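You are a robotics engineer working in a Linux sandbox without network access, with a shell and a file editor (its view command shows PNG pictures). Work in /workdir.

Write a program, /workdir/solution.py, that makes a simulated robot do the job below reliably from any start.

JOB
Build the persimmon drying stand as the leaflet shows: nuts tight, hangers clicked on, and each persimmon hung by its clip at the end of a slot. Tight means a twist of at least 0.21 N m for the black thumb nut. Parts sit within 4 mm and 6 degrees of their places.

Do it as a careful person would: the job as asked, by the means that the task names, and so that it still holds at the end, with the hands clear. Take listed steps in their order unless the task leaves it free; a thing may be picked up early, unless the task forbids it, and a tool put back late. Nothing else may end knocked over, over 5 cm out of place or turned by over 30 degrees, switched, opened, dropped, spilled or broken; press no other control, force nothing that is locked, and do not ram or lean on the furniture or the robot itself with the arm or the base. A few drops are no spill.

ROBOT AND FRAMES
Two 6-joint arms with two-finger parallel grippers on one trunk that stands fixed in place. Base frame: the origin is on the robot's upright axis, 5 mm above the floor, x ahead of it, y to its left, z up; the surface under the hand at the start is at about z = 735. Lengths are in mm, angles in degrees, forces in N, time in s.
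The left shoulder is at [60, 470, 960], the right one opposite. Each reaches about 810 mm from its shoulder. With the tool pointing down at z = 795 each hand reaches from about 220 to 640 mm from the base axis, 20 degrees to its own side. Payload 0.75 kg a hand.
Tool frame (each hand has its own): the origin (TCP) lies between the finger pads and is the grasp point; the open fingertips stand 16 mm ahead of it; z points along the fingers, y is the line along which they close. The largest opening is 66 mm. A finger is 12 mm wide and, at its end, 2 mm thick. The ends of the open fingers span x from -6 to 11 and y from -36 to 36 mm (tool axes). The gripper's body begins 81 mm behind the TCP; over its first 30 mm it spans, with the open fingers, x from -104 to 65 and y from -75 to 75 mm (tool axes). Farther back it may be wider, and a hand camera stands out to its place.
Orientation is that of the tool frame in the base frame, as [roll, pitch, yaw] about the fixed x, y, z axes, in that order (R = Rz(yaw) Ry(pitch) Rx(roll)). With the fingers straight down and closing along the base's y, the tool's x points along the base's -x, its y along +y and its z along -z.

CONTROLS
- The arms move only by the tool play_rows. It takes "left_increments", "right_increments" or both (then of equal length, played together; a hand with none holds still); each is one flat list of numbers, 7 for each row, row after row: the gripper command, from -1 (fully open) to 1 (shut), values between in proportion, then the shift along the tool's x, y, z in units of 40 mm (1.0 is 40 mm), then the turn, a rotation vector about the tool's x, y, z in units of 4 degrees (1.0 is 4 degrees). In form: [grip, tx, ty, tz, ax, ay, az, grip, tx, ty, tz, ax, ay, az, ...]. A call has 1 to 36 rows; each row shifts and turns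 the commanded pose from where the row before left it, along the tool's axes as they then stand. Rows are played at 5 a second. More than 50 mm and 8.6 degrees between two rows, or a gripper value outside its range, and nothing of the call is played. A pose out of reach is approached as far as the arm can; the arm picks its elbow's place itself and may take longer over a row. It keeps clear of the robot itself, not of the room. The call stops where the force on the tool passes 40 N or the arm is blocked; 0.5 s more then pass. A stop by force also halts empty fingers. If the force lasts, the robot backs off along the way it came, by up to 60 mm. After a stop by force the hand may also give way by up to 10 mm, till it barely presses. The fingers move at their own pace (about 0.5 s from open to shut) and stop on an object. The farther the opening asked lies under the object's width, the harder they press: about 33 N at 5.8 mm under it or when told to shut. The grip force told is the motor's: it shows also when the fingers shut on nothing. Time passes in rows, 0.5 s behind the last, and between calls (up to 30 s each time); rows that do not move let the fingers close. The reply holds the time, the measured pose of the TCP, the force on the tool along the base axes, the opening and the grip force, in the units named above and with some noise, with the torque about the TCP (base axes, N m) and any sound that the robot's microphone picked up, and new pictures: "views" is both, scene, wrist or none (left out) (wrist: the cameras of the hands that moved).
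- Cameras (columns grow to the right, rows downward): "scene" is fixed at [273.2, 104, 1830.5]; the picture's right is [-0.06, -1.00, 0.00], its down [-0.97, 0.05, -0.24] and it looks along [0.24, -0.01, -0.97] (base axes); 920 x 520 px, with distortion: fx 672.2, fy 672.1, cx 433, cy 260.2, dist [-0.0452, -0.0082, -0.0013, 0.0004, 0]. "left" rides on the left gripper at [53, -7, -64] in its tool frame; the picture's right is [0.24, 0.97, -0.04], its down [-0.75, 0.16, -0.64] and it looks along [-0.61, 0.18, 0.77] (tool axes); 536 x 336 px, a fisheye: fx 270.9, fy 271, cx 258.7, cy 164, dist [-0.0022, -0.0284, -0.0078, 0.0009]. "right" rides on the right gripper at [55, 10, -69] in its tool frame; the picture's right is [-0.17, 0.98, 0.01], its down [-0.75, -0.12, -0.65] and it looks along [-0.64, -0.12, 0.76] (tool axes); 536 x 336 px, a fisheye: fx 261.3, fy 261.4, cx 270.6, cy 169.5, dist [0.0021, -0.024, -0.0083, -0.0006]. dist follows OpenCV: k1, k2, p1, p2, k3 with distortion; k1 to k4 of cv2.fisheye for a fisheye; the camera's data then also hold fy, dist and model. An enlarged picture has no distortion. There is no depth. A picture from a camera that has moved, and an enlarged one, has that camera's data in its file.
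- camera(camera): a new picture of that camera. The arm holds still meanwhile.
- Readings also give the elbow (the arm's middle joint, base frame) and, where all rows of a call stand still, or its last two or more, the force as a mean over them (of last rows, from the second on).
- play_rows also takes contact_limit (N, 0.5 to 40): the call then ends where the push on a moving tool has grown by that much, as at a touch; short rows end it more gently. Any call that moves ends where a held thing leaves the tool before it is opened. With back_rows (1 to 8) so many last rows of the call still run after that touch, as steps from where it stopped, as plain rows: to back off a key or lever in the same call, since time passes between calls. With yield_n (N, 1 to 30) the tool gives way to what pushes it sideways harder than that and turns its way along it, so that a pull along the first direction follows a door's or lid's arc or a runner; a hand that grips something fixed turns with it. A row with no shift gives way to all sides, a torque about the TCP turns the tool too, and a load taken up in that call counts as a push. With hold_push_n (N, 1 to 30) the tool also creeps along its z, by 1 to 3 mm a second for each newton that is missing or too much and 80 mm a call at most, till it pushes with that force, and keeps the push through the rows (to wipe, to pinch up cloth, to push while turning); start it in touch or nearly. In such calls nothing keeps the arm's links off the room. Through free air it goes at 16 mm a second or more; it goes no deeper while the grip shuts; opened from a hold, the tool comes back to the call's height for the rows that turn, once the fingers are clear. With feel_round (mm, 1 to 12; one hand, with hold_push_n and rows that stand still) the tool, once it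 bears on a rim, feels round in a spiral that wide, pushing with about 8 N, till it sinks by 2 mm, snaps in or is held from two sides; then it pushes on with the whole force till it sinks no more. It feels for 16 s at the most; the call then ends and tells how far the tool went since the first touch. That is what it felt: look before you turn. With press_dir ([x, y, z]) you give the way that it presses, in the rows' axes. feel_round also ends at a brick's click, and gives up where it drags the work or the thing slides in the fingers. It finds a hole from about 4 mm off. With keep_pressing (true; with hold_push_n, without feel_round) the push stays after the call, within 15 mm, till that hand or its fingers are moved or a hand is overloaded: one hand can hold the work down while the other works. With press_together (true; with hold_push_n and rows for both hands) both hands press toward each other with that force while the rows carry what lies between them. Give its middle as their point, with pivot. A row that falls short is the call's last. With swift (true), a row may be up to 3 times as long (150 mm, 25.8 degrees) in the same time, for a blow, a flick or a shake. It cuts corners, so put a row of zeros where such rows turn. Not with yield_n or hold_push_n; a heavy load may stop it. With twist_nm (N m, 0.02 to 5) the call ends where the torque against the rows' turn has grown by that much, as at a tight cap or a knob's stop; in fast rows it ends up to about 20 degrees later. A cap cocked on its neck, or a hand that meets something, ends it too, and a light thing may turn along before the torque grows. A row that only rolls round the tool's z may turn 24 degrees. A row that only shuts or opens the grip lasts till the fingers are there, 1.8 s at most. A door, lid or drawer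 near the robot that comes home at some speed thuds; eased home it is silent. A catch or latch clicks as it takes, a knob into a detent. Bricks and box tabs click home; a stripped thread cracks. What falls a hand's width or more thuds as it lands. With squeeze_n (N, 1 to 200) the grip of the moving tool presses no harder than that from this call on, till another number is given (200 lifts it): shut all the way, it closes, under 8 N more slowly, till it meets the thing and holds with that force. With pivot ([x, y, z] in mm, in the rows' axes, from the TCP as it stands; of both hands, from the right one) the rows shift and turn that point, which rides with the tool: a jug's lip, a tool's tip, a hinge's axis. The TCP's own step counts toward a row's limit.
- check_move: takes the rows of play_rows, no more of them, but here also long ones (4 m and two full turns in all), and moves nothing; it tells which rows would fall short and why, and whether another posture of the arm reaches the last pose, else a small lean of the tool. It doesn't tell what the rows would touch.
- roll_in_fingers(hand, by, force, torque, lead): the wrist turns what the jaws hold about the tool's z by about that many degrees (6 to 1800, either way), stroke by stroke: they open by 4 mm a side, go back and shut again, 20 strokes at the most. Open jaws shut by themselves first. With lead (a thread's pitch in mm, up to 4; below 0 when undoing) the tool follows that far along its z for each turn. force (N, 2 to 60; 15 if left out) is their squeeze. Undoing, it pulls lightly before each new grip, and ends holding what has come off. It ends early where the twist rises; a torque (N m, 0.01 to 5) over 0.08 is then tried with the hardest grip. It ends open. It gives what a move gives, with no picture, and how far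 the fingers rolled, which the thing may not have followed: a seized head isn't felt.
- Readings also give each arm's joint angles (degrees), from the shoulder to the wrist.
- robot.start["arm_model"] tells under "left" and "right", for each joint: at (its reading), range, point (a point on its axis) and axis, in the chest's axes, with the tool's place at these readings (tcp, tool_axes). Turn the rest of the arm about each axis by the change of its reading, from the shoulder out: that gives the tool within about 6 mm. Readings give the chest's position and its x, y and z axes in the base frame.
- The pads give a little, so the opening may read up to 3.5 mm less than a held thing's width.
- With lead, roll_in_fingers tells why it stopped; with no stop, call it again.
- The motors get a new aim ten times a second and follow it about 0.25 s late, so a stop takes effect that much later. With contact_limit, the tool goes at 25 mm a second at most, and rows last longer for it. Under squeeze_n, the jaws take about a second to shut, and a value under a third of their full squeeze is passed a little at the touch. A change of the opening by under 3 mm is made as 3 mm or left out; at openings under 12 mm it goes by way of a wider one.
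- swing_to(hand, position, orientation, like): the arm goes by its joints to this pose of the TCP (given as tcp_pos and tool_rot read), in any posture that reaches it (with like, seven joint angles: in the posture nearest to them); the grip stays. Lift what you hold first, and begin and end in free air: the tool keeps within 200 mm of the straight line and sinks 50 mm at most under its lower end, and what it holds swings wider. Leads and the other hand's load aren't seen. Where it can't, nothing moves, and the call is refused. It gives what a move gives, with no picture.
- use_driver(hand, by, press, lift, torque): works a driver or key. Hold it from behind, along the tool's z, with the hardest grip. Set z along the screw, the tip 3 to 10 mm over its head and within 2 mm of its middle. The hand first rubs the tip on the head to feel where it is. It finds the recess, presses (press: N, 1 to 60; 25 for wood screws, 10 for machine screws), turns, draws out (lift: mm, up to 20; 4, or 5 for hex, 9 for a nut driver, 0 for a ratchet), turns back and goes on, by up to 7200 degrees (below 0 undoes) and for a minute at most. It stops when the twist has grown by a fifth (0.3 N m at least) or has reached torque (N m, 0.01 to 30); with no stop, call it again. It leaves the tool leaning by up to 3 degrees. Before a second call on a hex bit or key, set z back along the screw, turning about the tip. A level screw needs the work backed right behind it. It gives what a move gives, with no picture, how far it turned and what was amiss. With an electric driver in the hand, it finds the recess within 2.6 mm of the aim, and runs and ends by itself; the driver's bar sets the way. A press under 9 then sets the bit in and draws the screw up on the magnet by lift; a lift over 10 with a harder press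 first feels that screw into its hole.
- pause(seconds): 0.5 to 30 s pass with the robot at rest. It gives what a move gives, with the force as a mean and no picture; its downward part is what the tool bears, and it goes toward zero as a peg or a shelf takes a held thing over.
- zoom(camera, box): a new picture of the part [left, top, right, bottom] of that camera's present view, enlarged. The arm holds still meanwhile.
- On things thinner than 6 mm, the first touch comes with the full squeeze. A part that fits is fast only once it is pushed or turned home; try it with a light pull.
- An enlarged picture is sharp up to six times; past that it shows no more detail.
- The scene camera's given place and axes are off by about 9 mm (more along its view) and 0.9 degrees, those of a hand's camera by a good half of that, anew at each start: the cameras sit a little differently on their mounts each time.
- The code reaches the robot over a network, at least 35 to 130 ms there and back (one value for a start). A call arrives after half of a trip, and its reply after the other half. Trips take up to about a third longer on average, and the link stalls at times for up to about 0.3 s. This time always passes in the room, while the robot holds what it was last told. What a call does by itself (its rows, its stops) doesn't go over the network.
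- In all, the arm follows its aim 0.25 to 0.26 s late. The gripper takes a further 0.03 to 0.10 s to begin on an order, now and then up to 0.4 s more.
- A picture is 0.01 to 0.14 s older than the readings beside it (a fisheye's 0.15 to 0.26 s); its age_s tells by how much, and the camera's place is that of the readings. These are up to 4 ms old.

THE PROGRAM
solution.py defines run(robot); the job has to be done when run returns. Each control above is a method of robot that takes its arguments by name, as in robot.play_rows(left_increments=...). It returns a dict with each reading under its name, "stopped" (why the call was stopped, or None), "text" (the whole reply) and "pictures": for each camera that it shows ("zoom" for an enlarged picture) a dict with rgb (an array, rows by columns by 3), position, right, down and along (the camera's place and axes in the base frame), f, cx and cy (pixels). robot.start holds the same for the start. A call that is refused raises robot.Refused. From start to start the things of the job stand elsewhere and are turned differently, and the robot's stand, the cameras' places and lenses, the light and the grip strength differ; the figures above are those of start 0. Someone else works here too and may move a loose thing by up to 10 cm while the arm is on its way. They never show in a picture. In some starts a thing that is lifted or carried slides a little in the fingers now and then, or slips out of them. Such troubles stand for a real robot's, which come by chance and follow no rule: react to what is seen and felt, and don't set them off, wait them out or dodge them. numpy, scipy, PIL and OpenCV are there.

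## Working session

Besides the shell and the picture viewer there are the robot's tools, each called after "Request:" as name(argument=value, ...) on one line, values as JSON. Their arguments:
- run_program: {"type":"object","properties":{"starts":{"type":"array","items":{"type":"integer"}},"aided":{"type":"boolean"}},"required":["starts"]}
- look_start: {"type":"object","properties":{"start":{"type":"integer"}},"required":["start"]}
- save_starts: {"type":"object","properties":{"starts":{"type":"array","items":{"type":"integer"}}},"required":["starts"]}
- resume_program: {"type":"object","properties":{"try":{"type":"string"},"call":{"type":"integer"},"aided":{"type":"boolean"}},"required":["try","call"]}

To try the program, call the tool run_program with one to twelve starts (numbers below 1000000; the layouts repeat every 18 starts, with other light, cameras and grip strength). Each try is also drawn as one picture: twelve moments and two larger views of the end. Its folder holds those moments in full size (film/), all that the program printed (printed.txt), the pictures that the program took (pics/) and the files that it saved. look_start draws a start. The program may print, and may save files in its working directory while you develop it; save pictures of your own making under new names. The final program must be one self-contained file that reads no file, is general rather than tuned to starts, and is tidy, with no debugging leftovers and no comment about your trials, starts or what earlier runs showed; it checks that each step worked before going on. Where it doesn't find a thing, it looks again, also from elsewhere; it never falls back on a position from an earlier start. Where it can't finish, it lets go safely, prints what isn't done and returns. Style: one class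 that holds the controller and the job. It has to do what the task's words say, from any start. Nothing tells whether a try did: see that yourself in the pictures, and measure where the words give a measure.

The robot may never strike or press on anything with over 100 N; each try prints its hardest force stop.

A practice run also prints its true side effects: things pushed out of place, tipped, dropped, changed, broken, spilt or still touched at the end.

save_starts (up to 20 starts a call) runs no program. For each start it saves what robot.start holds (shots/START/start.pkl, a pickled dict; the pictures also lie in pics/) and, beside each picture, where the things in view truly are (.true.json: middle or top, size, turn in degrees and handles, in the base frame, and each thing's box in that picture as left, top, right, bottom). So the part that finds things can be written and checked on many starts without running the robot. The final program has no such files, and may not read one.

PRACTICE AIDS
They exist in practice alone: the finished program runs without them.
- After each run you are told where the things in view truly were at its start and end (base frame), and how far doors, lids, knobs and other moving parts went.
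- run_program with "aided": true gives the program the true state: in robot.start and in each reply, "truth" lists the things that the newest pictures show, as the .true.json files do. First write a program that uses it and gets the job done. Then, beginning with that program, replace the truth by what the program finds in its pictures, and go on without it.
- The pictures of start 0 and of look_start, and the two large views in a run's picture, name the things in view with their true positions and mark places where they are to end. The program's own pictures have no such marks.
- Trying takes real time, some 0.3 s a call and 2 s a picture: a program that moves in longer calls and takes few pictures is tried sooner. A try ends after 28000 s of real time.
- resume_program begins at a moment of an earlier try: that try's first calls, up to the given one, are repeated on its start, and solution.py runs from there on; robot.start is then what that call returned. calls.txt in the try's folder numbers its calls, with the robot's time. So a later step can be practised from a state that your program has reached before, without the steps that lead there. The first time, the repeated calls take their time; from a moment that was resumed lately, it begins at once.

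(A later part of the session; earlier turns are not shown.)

```bash
cd /workdir && cat src/50_seeing.py
```

```text
    # ---- seeing

    def snap(self, camera, points, margin=10.0):
        """An enlarged picture of these points, in a list that is empty if they are out of view."""
        lens = self.lenses[camera]
        size = np.array(lens['rgb'].shape[1::-1])
        points = carry(inverse(self.where(camera + ' camera')), np.atleast_2d(points))
        points = points[in_view(lens, points) & (unit(points)[:, 2] > 0.7)]
        if not len(points):
            return []
        pixels = project(lens, points)
        border = np.clip(margin * lens['f'] / np.linalg.norm(points, axis=1, keepdims=True), 12, 45)
        low, high = (pixels - border).min(0), (pixels + border).max(0)
        grow = np.maximum(size[1] / 5 - (high - low), 0) / 2
        corners = [int(v) for v in (*np.maximum(low - grow, 0), *np.minimum(high + grow, size - 1))]
        picture = dict(self.robot.zoom(camera=camera, box=corners)['pictures']['zoom'])
        picture.update(camera=camera + ' camera', joints=dict(self.joints), table=self.hues[camera],
                       openings={hand: self.opening(hand) for hand in SIDE},
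                       light=max(np.percentile(picture['rgb'][::4, ::4].max(-1), 80), 90))
        self.drift(self.joints)
        return [picture]

    def measure(self, names, picture, root, within, shrink):
        """Yields the marks of each body: how the whitened state moves them, the edges near them and their weights."""
        joints, scenery = picture['joints'], self.scenery(picture)
        camera, sway = self.where(picture['camera'], joints), self.twists(picture['camera'], joints)
        for name in names:
            for solids, T in self.bodies([name], picture):
                marks = outline(picture, solids, inverse(camera) @ T, scenery, most=100 + 200 // len(names))
                points, count = marks['points'], len(marks['points'])
                if count < 12:
                    continue
                depth, density = points[:, 2:], picture['f'] / points[:, 2]
                slope = np.column_stack([marks['across'], -(marks['across'] * points[:, :2] / depth).sum(1)])
                slope, points = density[:, None] * slope @ camera[:3, :3].T, carry(camera, points)
                slopes = np.hstack([slope, np.cross(points, slope)]) @ (self.twists(name, joints) - sway)
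                slopes[:, 0] = (slope * (points - T[:3, 3])).sum(1) / self.scale * (name not in SIDE)
                slopes = slopes @ root
                faceted = (marks['sides'] == ORANGE).any(1) & (marks['sides'] != WHITE).all(1)
                noise = np.maximum(0.7, (0.2 if name in SIDE else 0.35 + 0.45 * faceted) * density)
                span = np.percentile(np.minimum(3 * np.linalg.norm(slopes, axis=1), within * density), 80)
                span = max(min(span, 130) * shrink, 4 * np.median(noise))
                where, strength = edges_near(picture, marks, span)
                yield dict(slopes=slopes, where=where, strength=strength, weight=np.full(count, min(0.3, 25 / count)),
                           wide=np.maximum(span / 3, noise), narrow=np.maximum(span / 12 * (shrink > 0), noise),
                           border=marks['sides'][:, 0] != marks['sides'][:, 1])

    def fit(self, names, pictures, within=80.0, least=0.5, head_start=0.0):
        """Fits the edges of parts or fingers to pictures, and updates the filter if they fit. Gives how well, or 0."""
        memory = self.remember()
        root = np.linalg.cholesky(self.covariance + 1e-10 * np.eye(len(self.covariance)))
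        moved = head_start / np.diag(root)
        for shrink in (1, 0.35, 0.12, 0) if within > 5 else (1, 0.4, 0):
            found = [m for picture in pictures for m in self.measure(names, picture, root, within, shrink)]
            if not found:
                self.recall(memory)
                return 0
            m = {key: np.concatenate([one[key] for one in found]) for key in found[0]}
            effect = m['slopes'] * (np.sqrt(m['weight']) / m['narrow'])[:, None]
            sizes, axes = np.linalg.eigh(effect.T @ effect)
            axes = axes[:, sizes >= min(0.003, sizes[-1])]
            starts = self.random.normal(size=(30 if shrink == 1 and within > 5 else 1, axes.shape[1]))
            starts[0] = moved @ axes
            state, information, met = match_edges(m['slopes'] @ axes, m['where'] + (m['slopes'] @ moved)[:, None],
                                                  m['strength'], m['weight'], m['wide'], m['narrow'], starts)
            self.correct(root @ (axes @ state - moved))
            moved = axes @ state
        weight = m['weight'] * np.where(m['border'], 1, 0.2)
        quality = met @ weight / (weight.sum() + 0.5)
        if quality < least or moved @ moved > 30 + len(state):
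            self.recall(memory)
            return 0
        gained = root @ axes
        self.covariance -= gained @ (np.eye(len(state)) - np.linalg.inv(information)) @ gained.T
        self.covariance = (self.covariance + self.covariance.T) / 2
        return quality

    def follow(self, name, pictures):
        """Fits a part that most likely is where it was, but may have slid. Gives how well, or 0.

        A long loose part may have slid far along itself, and a held one far down.
        """
        held = self.parent[name] in SIDE
        loose = name not in self.fitted.values() and self.parent[name] in ('table', 'sole')[:1 + (name == 'beam')]
        slides = np.outer((0, -16, -32) if held else 0, UP)
        if loose and np.ptp(SKINS[kind_of(name)][:, 0]) > 100:
            slides = np.outer((0, -33, 33, -66, 66, -99, 99), X)
        memory, best = self.remember(), self.fit([name], pictures, least=0.45)
        for slide in slides:
            if best > (0.7 if held and slide.any() else 0.86):
                break
            kept = self.remember()
            self.recall(memory)
            self.local[name] = self.local[name] @ pose(slide)
            self.doubt(name if loose else self.root(name), SLIP if held else JOLT)
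            if quality := self.fit([name], pictures, least=max(best + 0.06, 0.6)):
                best = quality
            else:
                self.recall(kept)
        return best

    def view(self, picture):
        """From the base frame to that of a picture's camera."""
        return inverse(self.where(picture['camera'], picture['joints']))

    def in_sight(self, name, picture):
        """Whether most of a part would show in a picture."""
        T = self.view(picture) @ self.sized(self.where(name))
        points = carry(T, some_of(SKINS[kind_of(name)], 80))
        own, first = (cast(bodies, unit(points))[0] for bodies in ([(SHAPES[kind_of(name)], T)], self.scenery(picture)))
        return np.mean(in_view(picture, points) & (first > np.minimum(own, np.linalg.norm(points, axis=1)) - 3)) > 0.6

    def coloured(self, kind, pictures, points):
        """Round which points the pictures have a kind's colour, and for each picture which of the points it shows."""
        body, views = SHAPES[kind][0], [(picture, carry(self.view(picture), points)) for picture in pictures]
        ring = 0.42 * np.ptp(body['corners'], axis=0).min() * np.array([[turn(a * UP) @ X] for a in (0, 120, 240)])
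        shown = np.array([in_view(*view) for view in views])
        like = np.median([likeness(picture, colours_at(picture, project(picture, there + ring), 2), body['material'])
                          for picture, there in views], axis=1)
        likely = (shown * like).sum(0) > 0.25 * shown.sum(0)
        for row, (picture, there) in zip(shown, views):
            row &= likely
            row[row] = cast(self.scenery(picture), unit(there[row]))[0] > np.linalg.norm(there[row], axis=1)
        return (shown * like).sum(0) > 0.6 * shown.sum(0), shown

    def candidates(self, kind, pictures, area, attitudes):
        """Poses within an area of the table at which a kind's outline shows in the pictures, the likeliest first."""
        solids, extent = SHAPES[kind], np.ptp(SKINS[kind], axis=0)
        views, found = [self.view(picture) for picture in pictures], []
        for attitude in attitudes:
            reach = max(3.0, 0.04 * (np.abs(attitude[:2, :3]) @ extent).max())
            base = self.sized(self.where('table') @ attitude)
            grid = np.array(list(product(*(np.arange(a, b, 1.7 * reach) for a, b in area.T), [0.0])))
            core = carry(base, solids[0]['middle'])
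            if attitude is not attitudes[0] and carry(attitude, self.scale * SKINS[kind])[:, 2].min() > 10:
                on_sole = np.abs(carry(inverse(self.where('sole')), grid + core)) < self.scale * SKINS['sole'].max(0)
                grid = grid[on_sole[:, :2].all(1)]
            if not len(grid):
                continue
            coloured, shown = self.coloured(kind, pictures, grid + core)
            grid, shown = grid[coloured], shown[:, coloured]
            tiles, period = np.floor(grid / (20 * reach)), PERIOD[kind] if tilt_of(attitude) < 1 else 360
            for tile in np.unique(tiles, axis=0):
                spots, shows = grid[(tiles == tile).all(1)], shown[:, (tiles == tile).all(1)]
                middle = spots.mean(0)
                worth = [row.mean()**2 * picture['f'] / np.linalg.norm(carry(view, middle + core))
                         for row, picture, view in zip(shows, pictures, views)]
                for yaw in range(0, period, 9 if extent.max() > 100 else 18):
                    turned = flat_pose(0, 0, 0, yaw) @ base
                    score, count = np.zeros(len(spots)), 20
                    for i in np.argsort(worth)[-min(4, np.count_nonzero(worth)):]:
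                        picture, view = pictures[i], views[i]
                        marks = outline(picture, solids, view @ shifted(turned, middle), most=70)
                        border = (marks['sides'] == AIR).any(1)
                        if border.sum() < 8:
                            continue
                        there = marks['points'][border, None] + (spots - middle) @ view[:3, :3].T
                        step = reach * picture['f'] / there[..., 2].mean()
                        pixels, across = project(picture, there), step * marks['across'][border, None]
                        before, after = (colours_at(picture, pixels + s * across, step / 2) for s in (-1, 1))
                        seen = in_view(picture, there) & shows[i]
                        fitting = fitness(picture, before, after, marks['sides'][border])
                        score += (seen * contrast(before, after)**3 * fitting).sum(0)
                        count += seen.sum(0)
                    score /= count
                    found += [(score[i], flat_pose(*spots[i], yaw) @ attitude) for i in np.argsort(-score)[:8]]
        found.sort(key=lambda item: -item[0])
        chosen = []
        for score, T in found:
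            if score > 0.25 and len(chosen) < 30 * len(attitudes) and all(
                    gap(T, other)[0] > 12 or abs(tilt_of(T) - tilt_of(other)) > 1 for other in chosen):
                chosen.append(T)
        return [T for T in chosen if self.is_vacant(kind, self.where('table') @ T)]

    def resting(self, kind, roll, height=0.0):
        """The pose of a part that lies at a height over the origin, rolled about its x axis."""
        R = turn(roll * X)
        middle, low = R @ SHAPES[kind][0]['middle'], (SKINS[kind] @ R[2]).min()
        return pose(self.scale * np.array([*-middle[:2], height - low]), R)

    def search(self, names, pictures, area=WORK_AREA, guesses=(), fallen=False):
        """Looks in the pictures for parts of one kind, laid out or fallen on the table or the stand. Tells if it found all."""
        kind, names, rated = kind_of(names[0]), list(names), []
        attitudes, length = [flat_pose(0, 0, self.scale * SOLE_TOP * (kind == 'post'))], np.ptp(SKINS[kind][:, 0])
        spreads, least = [(ON_TABLE * max(4.0, 0.03 * length), 0)], 0.6 if fallen and kind == 'persimmon' else 0.5
        if fallen and kind in ROLLS:
            levels = 1 + len(self.known('sole')) * (1 + (('post', 1) in self.fitted))
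            heights = (0, SOLE_TOP, STAND_TOP - BEAM_TOP * (kind == 'beam'))[:levels]
            attitudes += [self.resting(kind, *how) for how in product((0, *ROLLS[kind]), heights)][1:]
            spreads.append((np.array([5, 5, 6, 9, 9, 6]), 0.05))

        def rate(starts):
            for start, (spread, handicap) in product(starts, spreads):
                memory = self.remember()
                self.put(names[0], 'table', start, spread)
                if quality := self.fit(names[:1], pictures, least=least + handicap):
                    found = self.local[names[0]]
                    rated.append((quality - handicap - 0.06 * (kind == 'beam' and tilt_of(found) > 45), found, spread))
                self.recall(memory)
            rated.sort(key=lambda item: -item[0])

        rate([inverse(self.where('table')) @ T for T in guesses if self.is_vacant(kind, T)])
        rate(self.candidates(kind, pictures, area, attitudes)[:3 + 2 * len(names) + len(attitudes)])
        if fallen and rated:
            spot = flat_pose(*carry(self.sized(rated[0][1]), SHAPES[kind][0]['middle'])[:2], 0, yaw_of(rated[0][1]))
            rate([spot @ pose(slide * length * X) @ upright for slide in (-0.08, 0, 0.08) for upright in attitudes[:2]])
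        for _, T, spread in rated:
            place = self.where('table') @ T
            borne = self.room(self.obstacles(), carry(self.sized(place), SKINS[kind])) < 7
            if names and borne and self.is_vacant(kind, place):
                self.put(names[0], 'table', T, spread)
                if self.fit(names[:1], pictures):
                    names.pop(0)
                else:
                    del self.parent[names[0]]
        return not names

    def is_vacant(self, kind, T):
        """Whether a part could be at a pose for the others that are known; only the posts reach into their block."""
        core = SHAPES[kind][0]['middle']
        others = [name for name in self.known() if {kind, kind_of(name)} != {'post', 'block'}]
        return distance([PLINTH, *self.bodies(others)], carry(self.sized(T), core + 0.6 * (SKINS[kind] - core))) > 0

    def overview(self):
        """Pictures of the whole work area by the scene camera."""
        xs, ys = np.linspace(*WORK_AREA[:, 0], 3), np.linspace(*WORK_AREA[:, 1], 4)
        areas = [WORK_AREA] + [np.array([xs[i:i + 2], ys[j:j + 2]]).T for i, j in product(range(2), range(3))]
        return [picture for area in areas
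                for picture in self.snap('scene', list(product(*np.linspace(*area, 9).T, [TABLE_HEIGHT])), 50)]

    def survey(self):
        """Finds all parts, and calibrates cameras and arms on them."""
        for hand in SIDE:
            self.anchor(hand)
            self.swing(hand, [self.parking(hand)])
        overview = self.overview()
        self.put('scene camera', None, self.local['scene camera'], [1, 1, 1, 0.1, 0.1, 0.1])
        self.put('table', None, self.local['table'])
        self.search_missing(overview)
        self.doubt_everything()
        left, right = (self.calibrate(hand) for hand in SIDE)
        self.fit(self.known(), overview[:1], least=0.3)
        self.sort_out(overview + left + right)
        if not all(self.bears_out(self.known(), pictures) for pictures in (left, right)):
            raise RuntimeError('the pictures do not agree with each other')
        self.fitted['survey',] = None
        self.refresh()

    def calibrate(self, hand):
        """Finds the errors of an arm and its camera from pictures of its fingers and of the parts, and gives these."""
        side, tips, views = SIDE[hand], [], []
        for x, y, height, heading, lean, bank in SURVEY:
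            T = pose((x, side * y, TABLE_HEIGHT + height), tool_axes(side * heading, lean, side * bank))
            self.swing(hand, [backward(hand, T)])
            if len(tips) < 2:
                tips += self.snap(hand, carry(self.where(hand), [(0, -33, 8), (0, 33, 8)]), 20)
            views += self.snap(hand, list(product(*np.linspace(*WORK_AREA, 20).T, [TABLE_HEIGHT])))
        self.swing(hand, [self.parking(hand)])
        self.fit([hand], tips + views, least=0.4)
        for picture in views:
            self.drift(picture['joints'])
            self.fit(self.known(), [picture])
        return tips + views

    def bears_out(self, names, pictures):
        """Whether pictures show parts where they are taken to be."""
        memory = self.remember()
        quality = self.fit(names, pictures, within=3)
        self.recall(memory)
        return quality > 0

    def search_missing(self, pictures):
        for kind in COUNT:
            missing = [name for name in self.parts if kind_of(name) == kind and name not in self.parent]
            seats = [self.seat(block, x, 0, SOLE_TOP) for block in self.known('block') for x in (-32, 32) if kind == 'post']
            if missing:
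                self.search(missing, pictures, guesses=seats)

    def sort_out(self, pictures):
        """Fits everything afresh to all pictures at once, and replaces the finds that they don't bear out."""
        self.doubt_everything()
        head_start = self.corrections.copy()
        for name in [*self.parts, *SIDE]:
            head_start[self.slot[name]] = 0
        self.fit([*self.known(), *SIDE], pictures, within=5, head_start=head_start)
        self.covariance *= 4
        for name in self.known():
            if not self.bears_out([name], pictures):
                self.forget(name)
        self.search_missing(pictures)

    def refresh(self):
        """Sees whether all loose things still are where they were, and finds again those that are not."""
        hands = [hand for hand in SIDE if not self.load(hand)]
        for hand in hands:
            self.park(hand)
        pictures = self.overview()
        fast = set(self.fitted.values()) - ({'sole'} if ('nut', -1) in self.fitted else {'sole', 'beam'})
        for name in self.parts:
            loose = name in self.known() and self.parent[name] not in SIDE and name not in fast
            if loose and self.in_sight(name, pictures[0]) and not self.follow(name, pictures):
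                self.forget(name)
                if name == 'beam':
                    self.fitted.pop(('beam',), None)
            if name not in self.parent:
                self.find(name, pictures, hands)

    def find(self, name, overview, hands):
        """Looks for a lost part from close by, first under where it was last, and then all over the table."""
        last = self.last_seen.get(name, flat_pose(*HOME, TABLE_HEIGHT))
        guesses = [shifted(last, -fall * UP) for fall in range(0, 60, 12) if last[2, 3] - fall > TABLE_HEIGHT + 10]
        guesses += [self.place(*step) for step in self.pending()[:1] if step[0] == kind_of(name) != 'sole']
        sweep = sorted(product((290, 480, 650), range(-440, 441, 220)), key=lambda xy: np.linalg.norm(xy - last[:2, 3]))
        for spot in np.array([last[:2, 3], *sweep]) + self.random.uniform(-25, 25, 2):
            area, pictures = np.clip([spot - 125, spot + 125], *WORK_AREA), []
            points = np.array(list(product(*np.linspace(*area, 5).T, [TABLE_HEIGHT + 30])))
            for hand in sorted(hands, key=lambda hand: -SIDE[hand] * spot[1]):
                if self.watch(hand, points, 60.0, self.random.uniform(15, 45)):
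                    pictures += self.snap(hand, np.vstack([points, carry(last, SKINS[kind_of(name)])]), 40)
            pictures += [picture for picture in overview if in_view(picture, carry(self.view(picture), points)).mean() > 0.3]
            if self.search([name], pictures, area, guesses, fallen=True):
                self.face(name, yaw_of(last))
                return
            guesses = []
```

```bash
cd /workdir && cat src/60_moving.py
```

```text
    # ---- moving

    def opening(self, hand):
        return self.reply[hand + '_opening']

    def note(self, reply):
        self.reply = reply
        self.clicked |= any(sound in str(reply.get('heard')) for sound in ('snap', 'click'))
        self.joints = {hand: backward(hand, read_pose(reply, hand)) for hand in SIDE}

    def play(self, aims, swiftest=8.3, **options):
        """Commands a list of joint angles for each given hand, one for each row."""
        paths = {hand: [forward(hand, self.aim[hand])] for hand in aims}
        for row in zip(*aims.values()):
            steps = [(path, path[-1], forward(hand, q)) for (hand, path), q in zip(paths.items(), row)]
            count = 1 + int(max(max(np.divide(gap(A, B), (48, swiftest))) for _, A, B in steps))
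            for path, A, B in steps:
                path += [blend(A, B, (i + 1) / count) for i in range(count)]
        rows = {hand: [[self.jaws[hand], *D[:3, 3] / 40, *turn_of(D) / 4] for D in np.linalg.solve(path[:-1], path[1:])]
                for hand, path in paths.items()}
        for first in range(0, max(map(len, rows.values())), 36):
            self.note(self.robot.play_rows(**options, **{hand + '_increments': np.ravel(rows[hand][first:first + 36]).tolist()
                                                         for hand in aims}))
            if self.reply['stopped']:
                self.aim.update({hand: self.joints[hand] for hand in aims})
                raise RuntimeError(f"the arm was stopped: {self.reply['stopped']}")
        self.aim.update({hand: aims[hand][-1] for hand in aims})

    def anchor(self, hand):
        """Rows count from the last command; this makes it a known one, at which the arm rests."""
        aim = self.joints[hand] + self.slack[hand].mean(0) * burden(hand, self.joints[hand])
        T = forward(hand, aim)
        orientation = Rotation.from_matrix(T[:3, :3]).as_euler('xyz', degrees=True).tolist()
        with suppress(self.robot.Refused):
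            self.note(self.robot.swing_to(hand=hand, position=T[:3, 3].tolist(), orientation=orientation,
                                          like=self.reply[hand + '_joint angles']))
            self.aim[hand] = aim

    def lag(self, hand, q):
        return np.choose(self.sense[hand], self.slack[hand]) * burden(hand, q)

    def learn(self, hand, moved):
        """Notes how far the joints that have just moved freely stay behind their command."""
        q = self.joints[hand]
        error = (self.aim[hand] - q - self.lag(hand, q)) / burden(hand, q)
        self.slack[hand][self.sense[hand], range(6)] += moved * np.clip(error, -1, 1) * [0.1, 0.35, 0.15, 0.05, 0.05, 0.05]

    def lead(self, hand, path):
        """Commands that take the joints along a path in spite of their friction; each catches up before it turns back."""
        turns = np.asarray(path) - self.joints[hand]
        first = turns[(np.abs(turns) > STIR).argmax(0), range(6)]
        self.sense[hand] = np.where(np.abs(first) > STIR, first > 0, self.sense[hand])
        q, behind = self.joints[hand], 0
        aims = [q + self.lag(hand, q)]
        for following in path:
            moving = (np.abs(following - q) > STIR + behind) | ((following > q) == self.sense[hand])
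            behind = 0.45 * (behind + moving * np.abs(following - q))
            self.sense[hand], q = np.where(moving, following > q, self.sense[hand]), np.where(moving, following, q)
            aims.append(q + self.lag(hand, q))
        return aims

    def swing(self, hand, stations, pace=34.0):
        """Goes by the joints through stations, starting and ending softly, and comes to rest."""
        stations = np.array([self.joints[hand], *stations])
        fine = np.concatenate([stations[:1]] + [np.linspace(a, b, 2 + int(np.abs(b - a).max() / 4))[1:]
                                                for a, b in zip(stations, stations[1:])])
        poses = [forward(hand, q) for q in fine]
        rows = np.cumsum([0] + [max(np.divide(gap(A, B), (pace, pace / 5.5))) + 1e-6 for A, B in zip(poses, poses[1:])])
        count = int(rows[-1]) + 4
        speed = np.minimum(np.minimum(np.arange(count) + 0.5, count - 0.5 - np.arange(count)) / 3, 1)
        progress = np.cumsum(speed) / speed.sum() * rows[-1]
        aims = self.lead(hand, np.column_stack([np.interp(progress, rows, angles) for angles in fine.T]))
        self.play({hand: aims + aims[-1:] * 2})
        self.learn(hand, np.abs(aims[-1] - aims[-4]) > 3 * STIR)

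    def parking(self, hand):
        return backward(hand, pose((150, 260 * SIDE[hand], TABLE_HEIGHT + 290), tool_axes(-65 * SIDE[hand])))

    def glide(self, hand, T, pace=14.0):
        """Goes straight to a pose."""
        stations = [self.angles(hand, blend(self.where(hand), T, t)) for t in (0.25, 0.5, 0.75, 1)]
        self.swing(hand, np.clip(stations, *STOPS), pace)

    def miss(self, hand, T, keys):
        """How far points that ride with the hand are from where a pose of the hand would put them."""
        return carry(T, keys) - carry(self.where(hand), keys)

    def nudge(self, hand, T, keys):
        """One small step toward a pose, caring most for some points of the tool and sparing the sticky shoulder."""
        q, care = self.joints[hand], np.array([1, 1, 0.6]) / np.sqrt(len(keys))
        slopes = [jacobian(hand, q, point) for point in carry(forward(hand, q), keys)]
        rows = [care[:, None] * J[:3] for J in slopes] + [0.5 * slopes[0][3:]]
        errors = [*(care * self.miss(hand, T, keys)), 0.5 * turn_of(T @ inverse(self.where(hand))), np.zeros(6)]
        for reluctance in (0.5, 50):
            damping = np.diag([0.3, reluctance, 0.3, 0.1, 0.1, 0.1])
            step = 0.85 * np.linalg.lstsq(np.vstack(rows + [damping]), np.concatenate(errors), rcond=None)[0]
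            if (step[1] > 0) == self.sense[hand][1] or abs(step[1]) > 0.35:
                break
        lag = self.lag(hand, q)
        self.sense[hand] = np.where(np.abs(step) > STIR, step > 0, self.sense[hand])
        self.play({hand: [self.aim[hand] + step + REVERSAL * (self.lag(hand, q) - lag)]})
        self.learn(hand, (self.joints[hand] - q) * (2 * self.sense[hand] - 1) > STIR)

    def settle(self, hand, T, keys=(PAD,), tolerance=1.0):
        for _ in range(8):
            if np.linalg.norm(self.miss(hand, T, keys), axis=1).max() < tolerance:
                return
            self.nudge(hand, T, keys)

    def creep(self, hand, T, keys, back=UP, tolerance=0.7):
        """Comes to a pose from one side in small steps, starting over from a little way back till it arrives in line."""
        for attempt in range(30):
            miss = self.miss(hand, T, keys)
            left = -(miss @ back).mean()
            if left < 0.8 and np.linalg.norm(np.cross(miss, back), axis=1).max() < tolerance * (1 + attempt / 20):
                return
            self.nudge(hand, shifted(T, (5 if left < -0.8 else left - np.clip(left / 2, 0.5, 4)) * back), keys)

    def push(self, hand, T, most, wiggle=0.0, least=0.0, deepest=4.0):
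        """Sinks to a pose, pressing harder while it is held up, with a force between least and most at the end.

        Gives how far above the pose it stops. Where a firm push gets beyond it, the load has slid up in the fingers.
        """
        self.sense[hand] = (self.angles(hand, shifted(T, -UP)) > self.angles(hand, T)).astype(int)
        lag = np.where([0, 1, 1, 0, 1, 0], self.lag(hand, self.joints[hand]), self.slack[hand].mean(0))
        self.clicked = False
        force, step, left = 0.0, 2.5, self.where(hand)[2, 3] - T[2, 3]
        for _ in range(40):
            height, q = left, self.angles(hand, shifted(T, max(left - step, min(left - 1.5, -1)) * UP))
            shakes = [turn(a * UP) @ X * wiggle for a in range(0, 360, 60) if wiggle and force > 4 and left > 2]
            self.play({hand: [q + lag + give(hand, q, shake - force * UP) for shake in (*shakes, 0)]})
            left = self.where(hand)[2, 3] - T[2, 3]
            stalled = height - left < 0.5
            if left < -deepest or self.clicked or stalled and force >= (least if left < 1.5 else most):
                break
            force = min(force + 3, most) if stalled else max(force - 2 * max(height - left - step, 0), 0)
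            step = np.clip(1.5 * (height - left), 2, 5)
        self.play({hand: [self.joints[hand] + lag]})
        load, slid = self.load(hand), T[2, 3] - self.where(hand)[2, 3]
        if least and slid > 2:
            self.local[load] = shifted(self.local[load], slid * self.where(hand)[2, :3])
        return left

    def roll(self, hand, angle, pace=15.0):
        """Turns the wrist alone. Gives the twist with which the tool then bears on what it holds."""
        aims = self.aim[hand] + np.outer(np.linspace(0, angle, int(abs(angle) / pace) + 2)[1:], np.eye(6)[5])
        self.sense[hand][5] = angle > 0
        self.play({hand: aims}, swiftest=24)
        return self.reply[hand + '_wrist_torque'][2]

    def set_jaws(self, hand, opening, squeeze=200):
        self.jaws[hand] = float(np.clip(1 - opening / 33, -1, 1))
        self.play({hand: [self.aim[hand]] * 3}, squeeze_n=squeeze)

    def load(self, hand):
        return next((name for name in self.known() if self.parent[name] == hand), None)

    def obstacles(self, without=(), hand=None):
        """The solids in a hand's way: the robot's plinth, the parts and the other hand."""
        bodies = [PLINTH, *self.bodies([name for name in self.known() if name not in without])]
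        return bodies + (self.bodies([OTHER[hand]]) + [(PALM + BRACKET, self.where(OTHER[hand]))] if hand else [])

    def room(self, obstacles, points, far=30.0):
        return min(distance(obstacles, points, far), points[:, 2].min() - self.where('table')[2, 3])

    def raised(self, hand, q, height):
        """The posture with the hand at least that high over the table, drawn in if the arm is too short."""
        T = forward(hand, q)
        T[2, 3] = max(T[2, 3], TABLE_HEIGHT + height)
        wrist = T[:3, 3] - LINKS[4, 0] * T[:3, 2] - SHOULDER[hand]
        T[:2, 3] -= max(np.linalg.norm(wrist[:2]) - np.sqrt(598**2 - wrist[2]**2), 0) * unit(wrist[:2])
        return np.clip(backward(hand, T), *LIMITS)

    def travel(self, hand, goal):
        """Goes to a posture on the lowest of some arched ways that keeps clear of everything, with its load level."""
        load, start = self.load(hand), self.joints[hand]
        points, obstacles = hull_of(self.opening(hand)), self.obstacles([load], hand)
        if load:
            points = np.concatenate([points, carry(self.sized(self.local[load]), SKINS[kind_of(load)])])

        def room_at(q):
            return self.room(obstacles, carry(self.where(hand, {hand: q}), points))

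        ends = [(forward(hand, q), room_at(q)) for q in (start, goal)]
        lowest = 150 * (gap(ends[0][0], ends[1][0])[0] > 80)
        best, chosen = -np.inf, None
        for first, second in sorted(product((lowest, 210, 280, 340), repeat=2), key=sum):
            stations = [start, self.raised(hand, start, first), self.raised(hand, goal, second), goal]
            way = [q for a, b in zip(stations, stations[1:]) for q in np.linspace(a, b, 2 + int(np.abs(b - a).max() / 2.5))[1:]]
            if load:
                way = [levelled(hand, q, up) for q, up in zip(way, np.linspace(*(T[2, :3] for T, _ in ends), len(way)))]
            spare = np.inf
            for q in way:
                wanted = min(25, *(room - 1 + 0.15 * gap(forward(hand, q), T)[0] for T, room in ends))
                spare = min(spare, room_at(q) - wanted)
                if spare < best:
                    break
            if spare > best:
                best, chosen = spare, way
            if best > 0:
                break
        self.swing(hand, chosen, 26.0 if load else 36.0)

    def park(self, hand):
        if gap(forward(hand, self.joints[hand]), forward(hand, self.parking(hand)))[0] > 25:
            self.travel(hand, self.parking(hand))
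```

```bash
cd /workdir && cat src/70_handling.py
```

```text
    # ---- handling parts

    def look(self, names, cameras, focus=None, margin=8.0):
        """Takes pictures of the first part, or of some points, and fits all the parts. Gives those that fit.

        Where the first one doesn't, the other cameras are asked too.
        """
        focus = self.point(names[0], SKINS[kind_of(names[0])]) if focus is None else focus
        pictures, seen = [], False
        for group in (cameras, [camera for camera in (*SIDE, 'scene') if camera not in cameras]):
            if group and not seen:
                pictures += [picture for camera in group for picture in self.snap(camera, focus, margin)]
                seen = bool(self.follow(names[0], pictures))
        return names[:seen] + [name for name in names[1:] if self.follow(name, pictures)]

    def watch(self, hand, points, berth=45.0, slant=75.0):
        """Takes a hand to where its camera sees some points between its open fingers, at about that slant, if it can."""
        points = np.atleast_2d(points)
        target, eye = points.mean(0), self.local[hand + ' camera'][:3, 3]
        obstacles, hull, options = [BACKDROP, *self.obstacles((), hand)], hull_of(66), []
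        for skew, lean, reach in product(range(-150, 151, 15), (-30, -15, 0, 15, 25, 35), (200, 240, 280, 330, 400)):
            R = tool_axes(heading_of(target - SHOULDER[hand]) + skew, lean)
            T = pose(target - R @ (eye - reach * unit(eye)), R)
            cost = strain(self.angles(hand, T)) + abs(lean + 40 - slant) / 25 + (skew / 150)**4 + self.dislike(T)
            options.append((cost + abs(reach - 1.3 * np.ptp(points, axis=0).max()) / 200, len(options), T))
        best, chosen = np.inf, None
        for cost, _, T in sorted(options):
            if cost < best and self.room(obstacles, carry(T, hull), berth) >= berth:
                camera = carry(T, eye)
                hits = cast([(solids, shifted(S, -camera)) for solids, S in obstacles], unit(points - camera))[0]
                cost += 10 * np.mean(hits < np.linalg.norm(points - camera, axis=1) - 20)
                if cost < best:
                    best, chosen = cost, T
        if chosen is not None:
            self.set_jaws(hand, 66)
            self.travel(hand, self.angles(hand, chosen))
        return chosen is not None

    def effort(self, hand, tools, shift):
        """How awkward it is for a hand to take poses, to back out of them and to shift them; endless where it can't."""
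        lean, bank = np.degrees(np.arccos(np.clip(-tools[..., 2, 2], -1, 1))), np.abs(tools[..., 2, 1])
        lowest = (tools[..., 2, :3] @ HAND_CORNERS.T).min(-1) + tools[..., 2, 3]
        fair = (lean < 73) & (bank < 0.6) & (lowest > self.where('table')[2, 3] + 0.6)
        fair &= (lean > 4) | (np.linalg.norm(tools[..., :2, 3] - SHOULDER[hand][:2], axis=-1) < PLUMB_REACH)
        total = np.where(fair, (lean / 55)**2 + 12 * bank**2 + self.dislike(tools), np.inf)
        for before, after in ((pose(), pose()), (pose(), BACK_OFF), (pose(shift), pose())):
            fair = np.isfinite(total)
            total[fair] += strain(self.angles(hand, before @ tools[fair] @ after))
        return total

    def ways(self, kind):
        return grips(kind, round(self.scale, 2))

    def crowding(self, obstacles, T, width):
        """How narrowly a hand that opens round a part clears other things on its way to a pose; endless if it doesn't."""
        fingers = self.room(obstacles, carry(T, hull_of(min(width + self.gape, 66))[len(PALM_SKIN):]))
        palm = self.room(obstacles, carry(T, PALM_WAKE)) if fingers > 0.5 else 0
        return np.inf if palm < 0.4 * self.gape else 3 / (fingers + 1) + 8 * ramp(palm, 28, 0)**2

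    def dislike(self, tools):
        """After setbacks some orientations of the tool count for less, so that a step is tried in other ways."""
        return 0.4 * min(self.setbacks, 3) * (3 - (tools[..., :3, :3] * self.whim).sum((-2, -1)))

    def plan(self, name, goals, entry, handicaps=None):
        """The best hand, grip, width and last tool pose that take a part to a goal by way of a shift from it, or None.

        Goals with handicaps are stopovers to choose from; a goal without is final and needs a proper grip.
        """
        kind, obstacles, options = kind_of(name), self.obstacles([name]), []
        holder = self.parent[name] if self.parent[name] in SIDE else None
        if holder:
            tools, widths, costs = inverse(self.local[name])[None], [self.opening(holder)], np.zeros(1)
        else:
            tools, widths, costs = self.ways(kind)
        if handicaps is None:
            costs, handicaps = np.where([self.is_proper(kind, tool) for tool in tools], costs, np.inf), np.zeros(1)
        starts, goals = self.where(name) @ tools, np.reshape(goals, (-1, 1, 4, 4)) @ twins(kind)
        for hand in [holder] if holder else SIDE:
            first = costs if holder else costs + 0.3 * self.effort(hand, starts, LIFT)
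            for j in () if holder else np.flatnonzero(np.isfinite(first)):
                first[j] += self.crowding(obstacles, starts[j], widths[j])
            choices = np.flatnonzero(np.isfinite(handicaps)), np.arange(goals.shape[1]), np.flatnonzero(np.isfinite(first))
            sizes = [len(choice) for choice in choices]
            if min(sizes):
                sample = self.random.choice(np.prod(sizes), min(np.prod(sizes), 100000), replace=False)
                i, twin, j = (choice[index] for choice, index in zip(choices, np.unravel_index(sample, sizes)))
                ends = goals[i, twin] @ tools[j]
                roll = self.angles(hand, ends)[:, 5] - self.angles(hand, starts)[j, 5]
                total = first[j] + 0.7 * self.effort(hand, ends, entry) + handicaps[i]
                total += (roll / (150 if kind == 'persimmon' else 300))**4
                options += [(total[k], hand, j[k], ends[k]) for k in np.flatnonzero(np.isfinite(total))]
        best, chosen = np.inf, None
        for total, hand, j, end in sorted(options, key=lambda option: option[0])[:2000]:
            if total > best - 0.8:
                break
            total += self.crowding(obstacles, end, widths[j])
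            if total < best:
                best, chosen = total, (hand, tools[j], widths[j], end)
        return chosen

    def is_proper(self, kind, grip):
        """A nut has to lie on the axis of the wrist that turns it; hangers go by their knobs, persimmons by their clips."""
        (x, y, z), lean = carry(grip, PAD * UP) / self.scale, 180 - tilt_of(grip)
        return {'nut': lean < 3.5 and np.hypot(x, y) < 2.2 and 5.5 < z < 14,
                'hanger': lean < 47 and z > PLATE_TOP,
                'persimmon': z > HEAD_LOW}.get(kind, True)

    def grasp(self, name, hand, grip, width):
        """Closes a hand on a part."""
        self.park(OTHER[hand])
        self.set_jaws(hand, width + max(self.gape, 8))
        self.travel(hand, self.angles(hand, self.where(name) @ grip @ BACK_OFF))
        self.doubt(name, 1.5 * ON_TABLE)
        if not self.look([name], [hand, 'scene'] if name == 'beam' else [hand]):
            self.forget(name)
            raise RuntimeError(f'the {name} is not where it was')
        T = self.where(name) @ grip
        if gap(self.where(hand), T @ BACK_OFF)[0] > 8:
            self.glide(hand, T @ BACK_OFF)
        if self.gape < GAPE:
            self.glide(hand, T @ pose(-24 * UP))
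            self.creep(hand, T @ pose(-5 * UP), [PAD], -T[:3, 2], 1.5)
        else:
            self.glide(hand, T @ pose(-5 * UP))
        self.settle(hand, T)
        self.set_jaws(hand, 0, (CLIP_SQUEEZE if width < 30 else FRUIT_SQUEEZE) if kind_of(name) == 'persimmon' else 200)
        if not -5 < self.opening(hand) - width < 3:
            self.let_go(hand, width)
            self.forget(name)
            raise RuntimeError(f'the fingers did not close on the {name}')
        held = inverse(self.where(hand)) @ self.where(name)
        held[1, 3] -= (held @ grip)[1, 3]
        self.put(name, hand, held, 1.0)
        self.fumbles, self.gape = 0, GAPE

    def check_load(self, hand, *others):
        """Sees how the part sits in the hand, and where other parts in the same view are."""
        name = self.load(hand)
        self.doubt(name, IN_HAND)
        if self.opening(hand) < 6 or name not in self.look([name, *others], [hand]):
            raise RuntimeError(f'the {name} has slipped')

    def find_load(self, hand):
        """Looks for a part that may have swung far round or slid far down in the fingers. Tells if it was found."""
        name, pad, rated = self.load(hand), carry(self.where(hand), PAD), []
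        around = pad + 70 * np.vstack([np.eye(3), -np.eye(3)])
        self.watch(OTHER[hand], pad - 15 * UP, 90.0)
        pictures = [picture for camera in (*SIDE, 'scene') for picture in self.snap(camera, around)]
        memory = self.remember()
        slips = [pose(PAD, turn(angle * Y)) @ pose(-PAD) for angle in sorted(range(-100, 101, 20), key=abs)]
        for slip in slips + [pose(-fall * self.where(hand)[2, :3]) for fall in (12, 24, 36, 48)]:
            self.put(name, hand, slip @ self.local[name], 1.0)
            self.doubt(name, SLIP)
            rated.append((self.fit([name], pictures), -len(rated), self.remember()))
            self.recall(memory)
        self.recall(max(rated)[-1])
        return max(rated)[0] > 0

    def let_go(self, hand, width):
        self.set_jaws(hand, width + GAPE)
        self.glide(hand, self.where(hand) @ BACK_OFF)

    def release(self, hand, parent, *others):
        """Leaves the held part where it is, as a piece of its parent, and sees that it stays there."""
        name = self.load(hand)
        self.put(name, parent, inverse(self.where(parent)) @ self.where(name), 1.8)
        self.way_out[hand] = 60 * UP
        self.let_go(hand, self.opening(hand))
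        self.doubt('sole', ON_TABLE)
        if name not in self.look([name, *others], [*SIDE, 'scene']):
            self.forget(name)
            raise RuntimeError(f'the {name} has not stayed where it was put')

    def nearest(self, name, goal):
        """Of the poses at a goal that look alike, the one nearest to a part's own."""
        off = yaw_of(inverse(goal) @ self.where(name))
        return goal @ flat_pose(0, 0, 0, off - wrap(off, PERIOD[kind_of(name)]))

    def tool_for(self, hand, goal):
        """The pose of the hand that puts its part at a goal."""
        name = self.load(hand)
        return self.nearest(name, goal) @ inverse(self.local[name])

    def carry_over(self, name, plan, entry):
        """Picks a part up and takes it to the way into its goal, unless it shifts in the fingers. Tells if it got there."""
        hand, grip, width, end = plan
        if self.load(hand) != name:
            self.grasp(name, hand, grip, width)
            self.glide(hand, shifted(self.where(hand), LIFT), 8.0)
            self.check_load(hand)
            if np.greater(gap(self.local[name] @ grip @ pose(PAD), pose(PAD)), (6, 8)).any():
                return False
        self.park(OTHER[hand])
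        self.travel(hand, np.clip(self.angles(hand, shifted(end @ inverse(self.local[name] @ grip), entry)), *STOPS))
        return True

    def set_down(self, name, choices, parent='table'):
        """Moves a part to the best of some places, given in batches with handicaps. One that is held awry may drop a little."""
        places, handicaps = map(np.concatenate, zip(*choices))
        for _ in range(PATIENCE):
            falls = (0, 3, 12) if self.parent[name] in SIDE else (0,)
            plan = next(filter(None, (self.plan(name, shifted(places, fall * UP), LIFT, handicaps) for fall in falls)), None)
            if not plan:
                break
            if self.carry_over(name, plan, LIFT):
                hand, grip, _, end = plan
                self.check_load(hand)
                T = self.tool_for(hand, end @ inverse(grip))
                if gap(T, end)[1] < 10:
                    self.glide(hand, shifted(T, 6.5 * UP))
                    self.settle(hand, shifted(T, 0.5 * UP), tolerance=1.3)
                    self.release(hand, parent)
                    return
        if self.parent[name] not in SIDE:
            self.forget(name)
        self.gape = max(self.gape - 6, 4)
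        raise RuntimeError(f'the {name} cannot be moved')

    def lay_on_sole(self, name, point):
        self.set_down(name, [([self.seat('sole', *point)], [0])], 'sole')

    def others(self, name):
        """Points all over the other parts."""
        return np.vstack([self.point(other, SKINS[kind_of(other)]) for other in self.known() if other != name])

    def spots(self, name, roll=0, reserved=()):
        """Free places on the table for a part that is rolled by that much, and handicaps for crowded and far ones."""
        kind, draws = kind_of(name), self.random.uniform((260, -505, 0, 0), (625, 505, 0, 360), (4000, 4))
        places = self.where('table') @ np.array([flat_pose(*draw) for draw in draws]) @ self.resting(kind, roll)
        rim = self.scale * some_of(SKINS[kind], 80) @ places[:, :2, :3].transpose(0, 2, 1) + places[:, None, :2, 3]
        room = KDTree(np.vstack([self.others(name), *reserved, FENCE])[:, :2]).query(rim, distance_upper_bound=80)[0].min(1)
        way = np.linalg.norm(places[:, :2, 3] - self.where(name)[:2, 3], axis=1)
        free = np.flatnonzero(room > 16)[:700]
        return places[free], (60 / (room + 1) + way / 200 + roll / 15)[free]

    def bring_nearer(self, name, goal, entry, tried):
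        """Takes a part to the next stopover on its easiest way to a goal, from grip to grip and from hand to hand."""
        kind, others = kind_of(name), KDTree(self.others(name))
        rolls = [roll for roll in RESTS[kind] if roll < tilt_of(self.where(name)) + 50] or RESTS[kind]
        places, handicaps = map(np.concatenate, zip(*(self.spots(name, roll, tried) for roll in rolls)))
        tools, widths, costs = self.ways(kind)
        ends, obstacles = goal @ twins(kind)[:, None] @ tools, self.obstacles([name])
        last = np.array([self.effort(hand, ends, entry) for hand in SIDE])
        holding = np.where([self.is_proper(kind, tool) for tool in tools], last.min(1), np.inf)
        for i, j in np.argwhere(np.isfinite(holding)):
            holding[i, j] += self.crowding(obstacles, ends[last[i, :, j].argmin(), j], widths[j])
        touching = np.array([[self.effort(hand, place @ tools, LIFT) for hand in SIDE] for place in places])
        for place, efforts in zip(places, touching):
            fair = np.isfinite(efforts).any(0)
            palms = carry(place, tools[fair, :3] @ (0, 0, -110, 1))
            efforts[:, fair] += 20 * ramp(others.query(palms, distance_upper_bound=105)[0], 105, 65)
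        for _ in range(4):
            onward = handicaps + STOPOVER + (touching + costs + holding).min((1, 2))
            holding = np.minimum(holding, (touching + onward[:, None, None]).min(0))
        self.set_down(name, [(places, onward)])

    def make_room(self, name):
        """Sets aside a small part that lies so near to this one that it may keep the fingers off."""
        points = self.point(name, SKINS[kind_of(name)])
        for other in (*self.known('hanger'), *self.known('persimmon'), *self.known('nut')):
            if other != name and self.parent[other] == 'table' and distance(self.bodies([other]), points) < 15:
                self.set_down(other, [self.spots(other)])
                return

    def within_reach(self, kind, goal, entry, spoken_for=()):
        """A loose part of a kind, and the plan that takes it to a goal. One that is held or has fallen comes first."""
        tried = []
        while len(tried) < 7:
            loose = [name for name in self.known(kind) if name not in (*self.fitted.values(), *spoken_for)]
            loose.sort(key=lambda name: (self.parent[name] not in SIDE, gap(self.where(name), goal)[0]))
            loose = [name for name in loose if self.parent[name] in SIDE or tilt_of(self.where(name)) > 15][:1] or loose
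            if not loose:
                raise RuntimeError(f'no {kind} is to be seen')
            for name in loose:
                if plan := self.plan(name, goal, entry):
                    return name, plan
            if self.setbacks % 3 == 2 and self.parent[loose[0]] not in SIDE:
                self.make_room(loose[0])
            tried.append(self.point(loose[0], SKINS[kind]))
            self.bring_nearer(loose[0], goal, entry, tried)
        raise RuntimeError(f'no {kind} can be brought to its place')

    def fetch(self, step, entry):
        """Brings a loose part to the place of a step, shifted by entry. Gives the part and the hand that holds it."""
        for _ in range(PATIENCE):
            name, plan = self.within_reach(step[0], self.place(*step), entry)
            if self.carry_over(name, plan, entry):
                return name, plan[0]
        raise RuntimeError(f'the {name} keeps shifting in the fingers')
```

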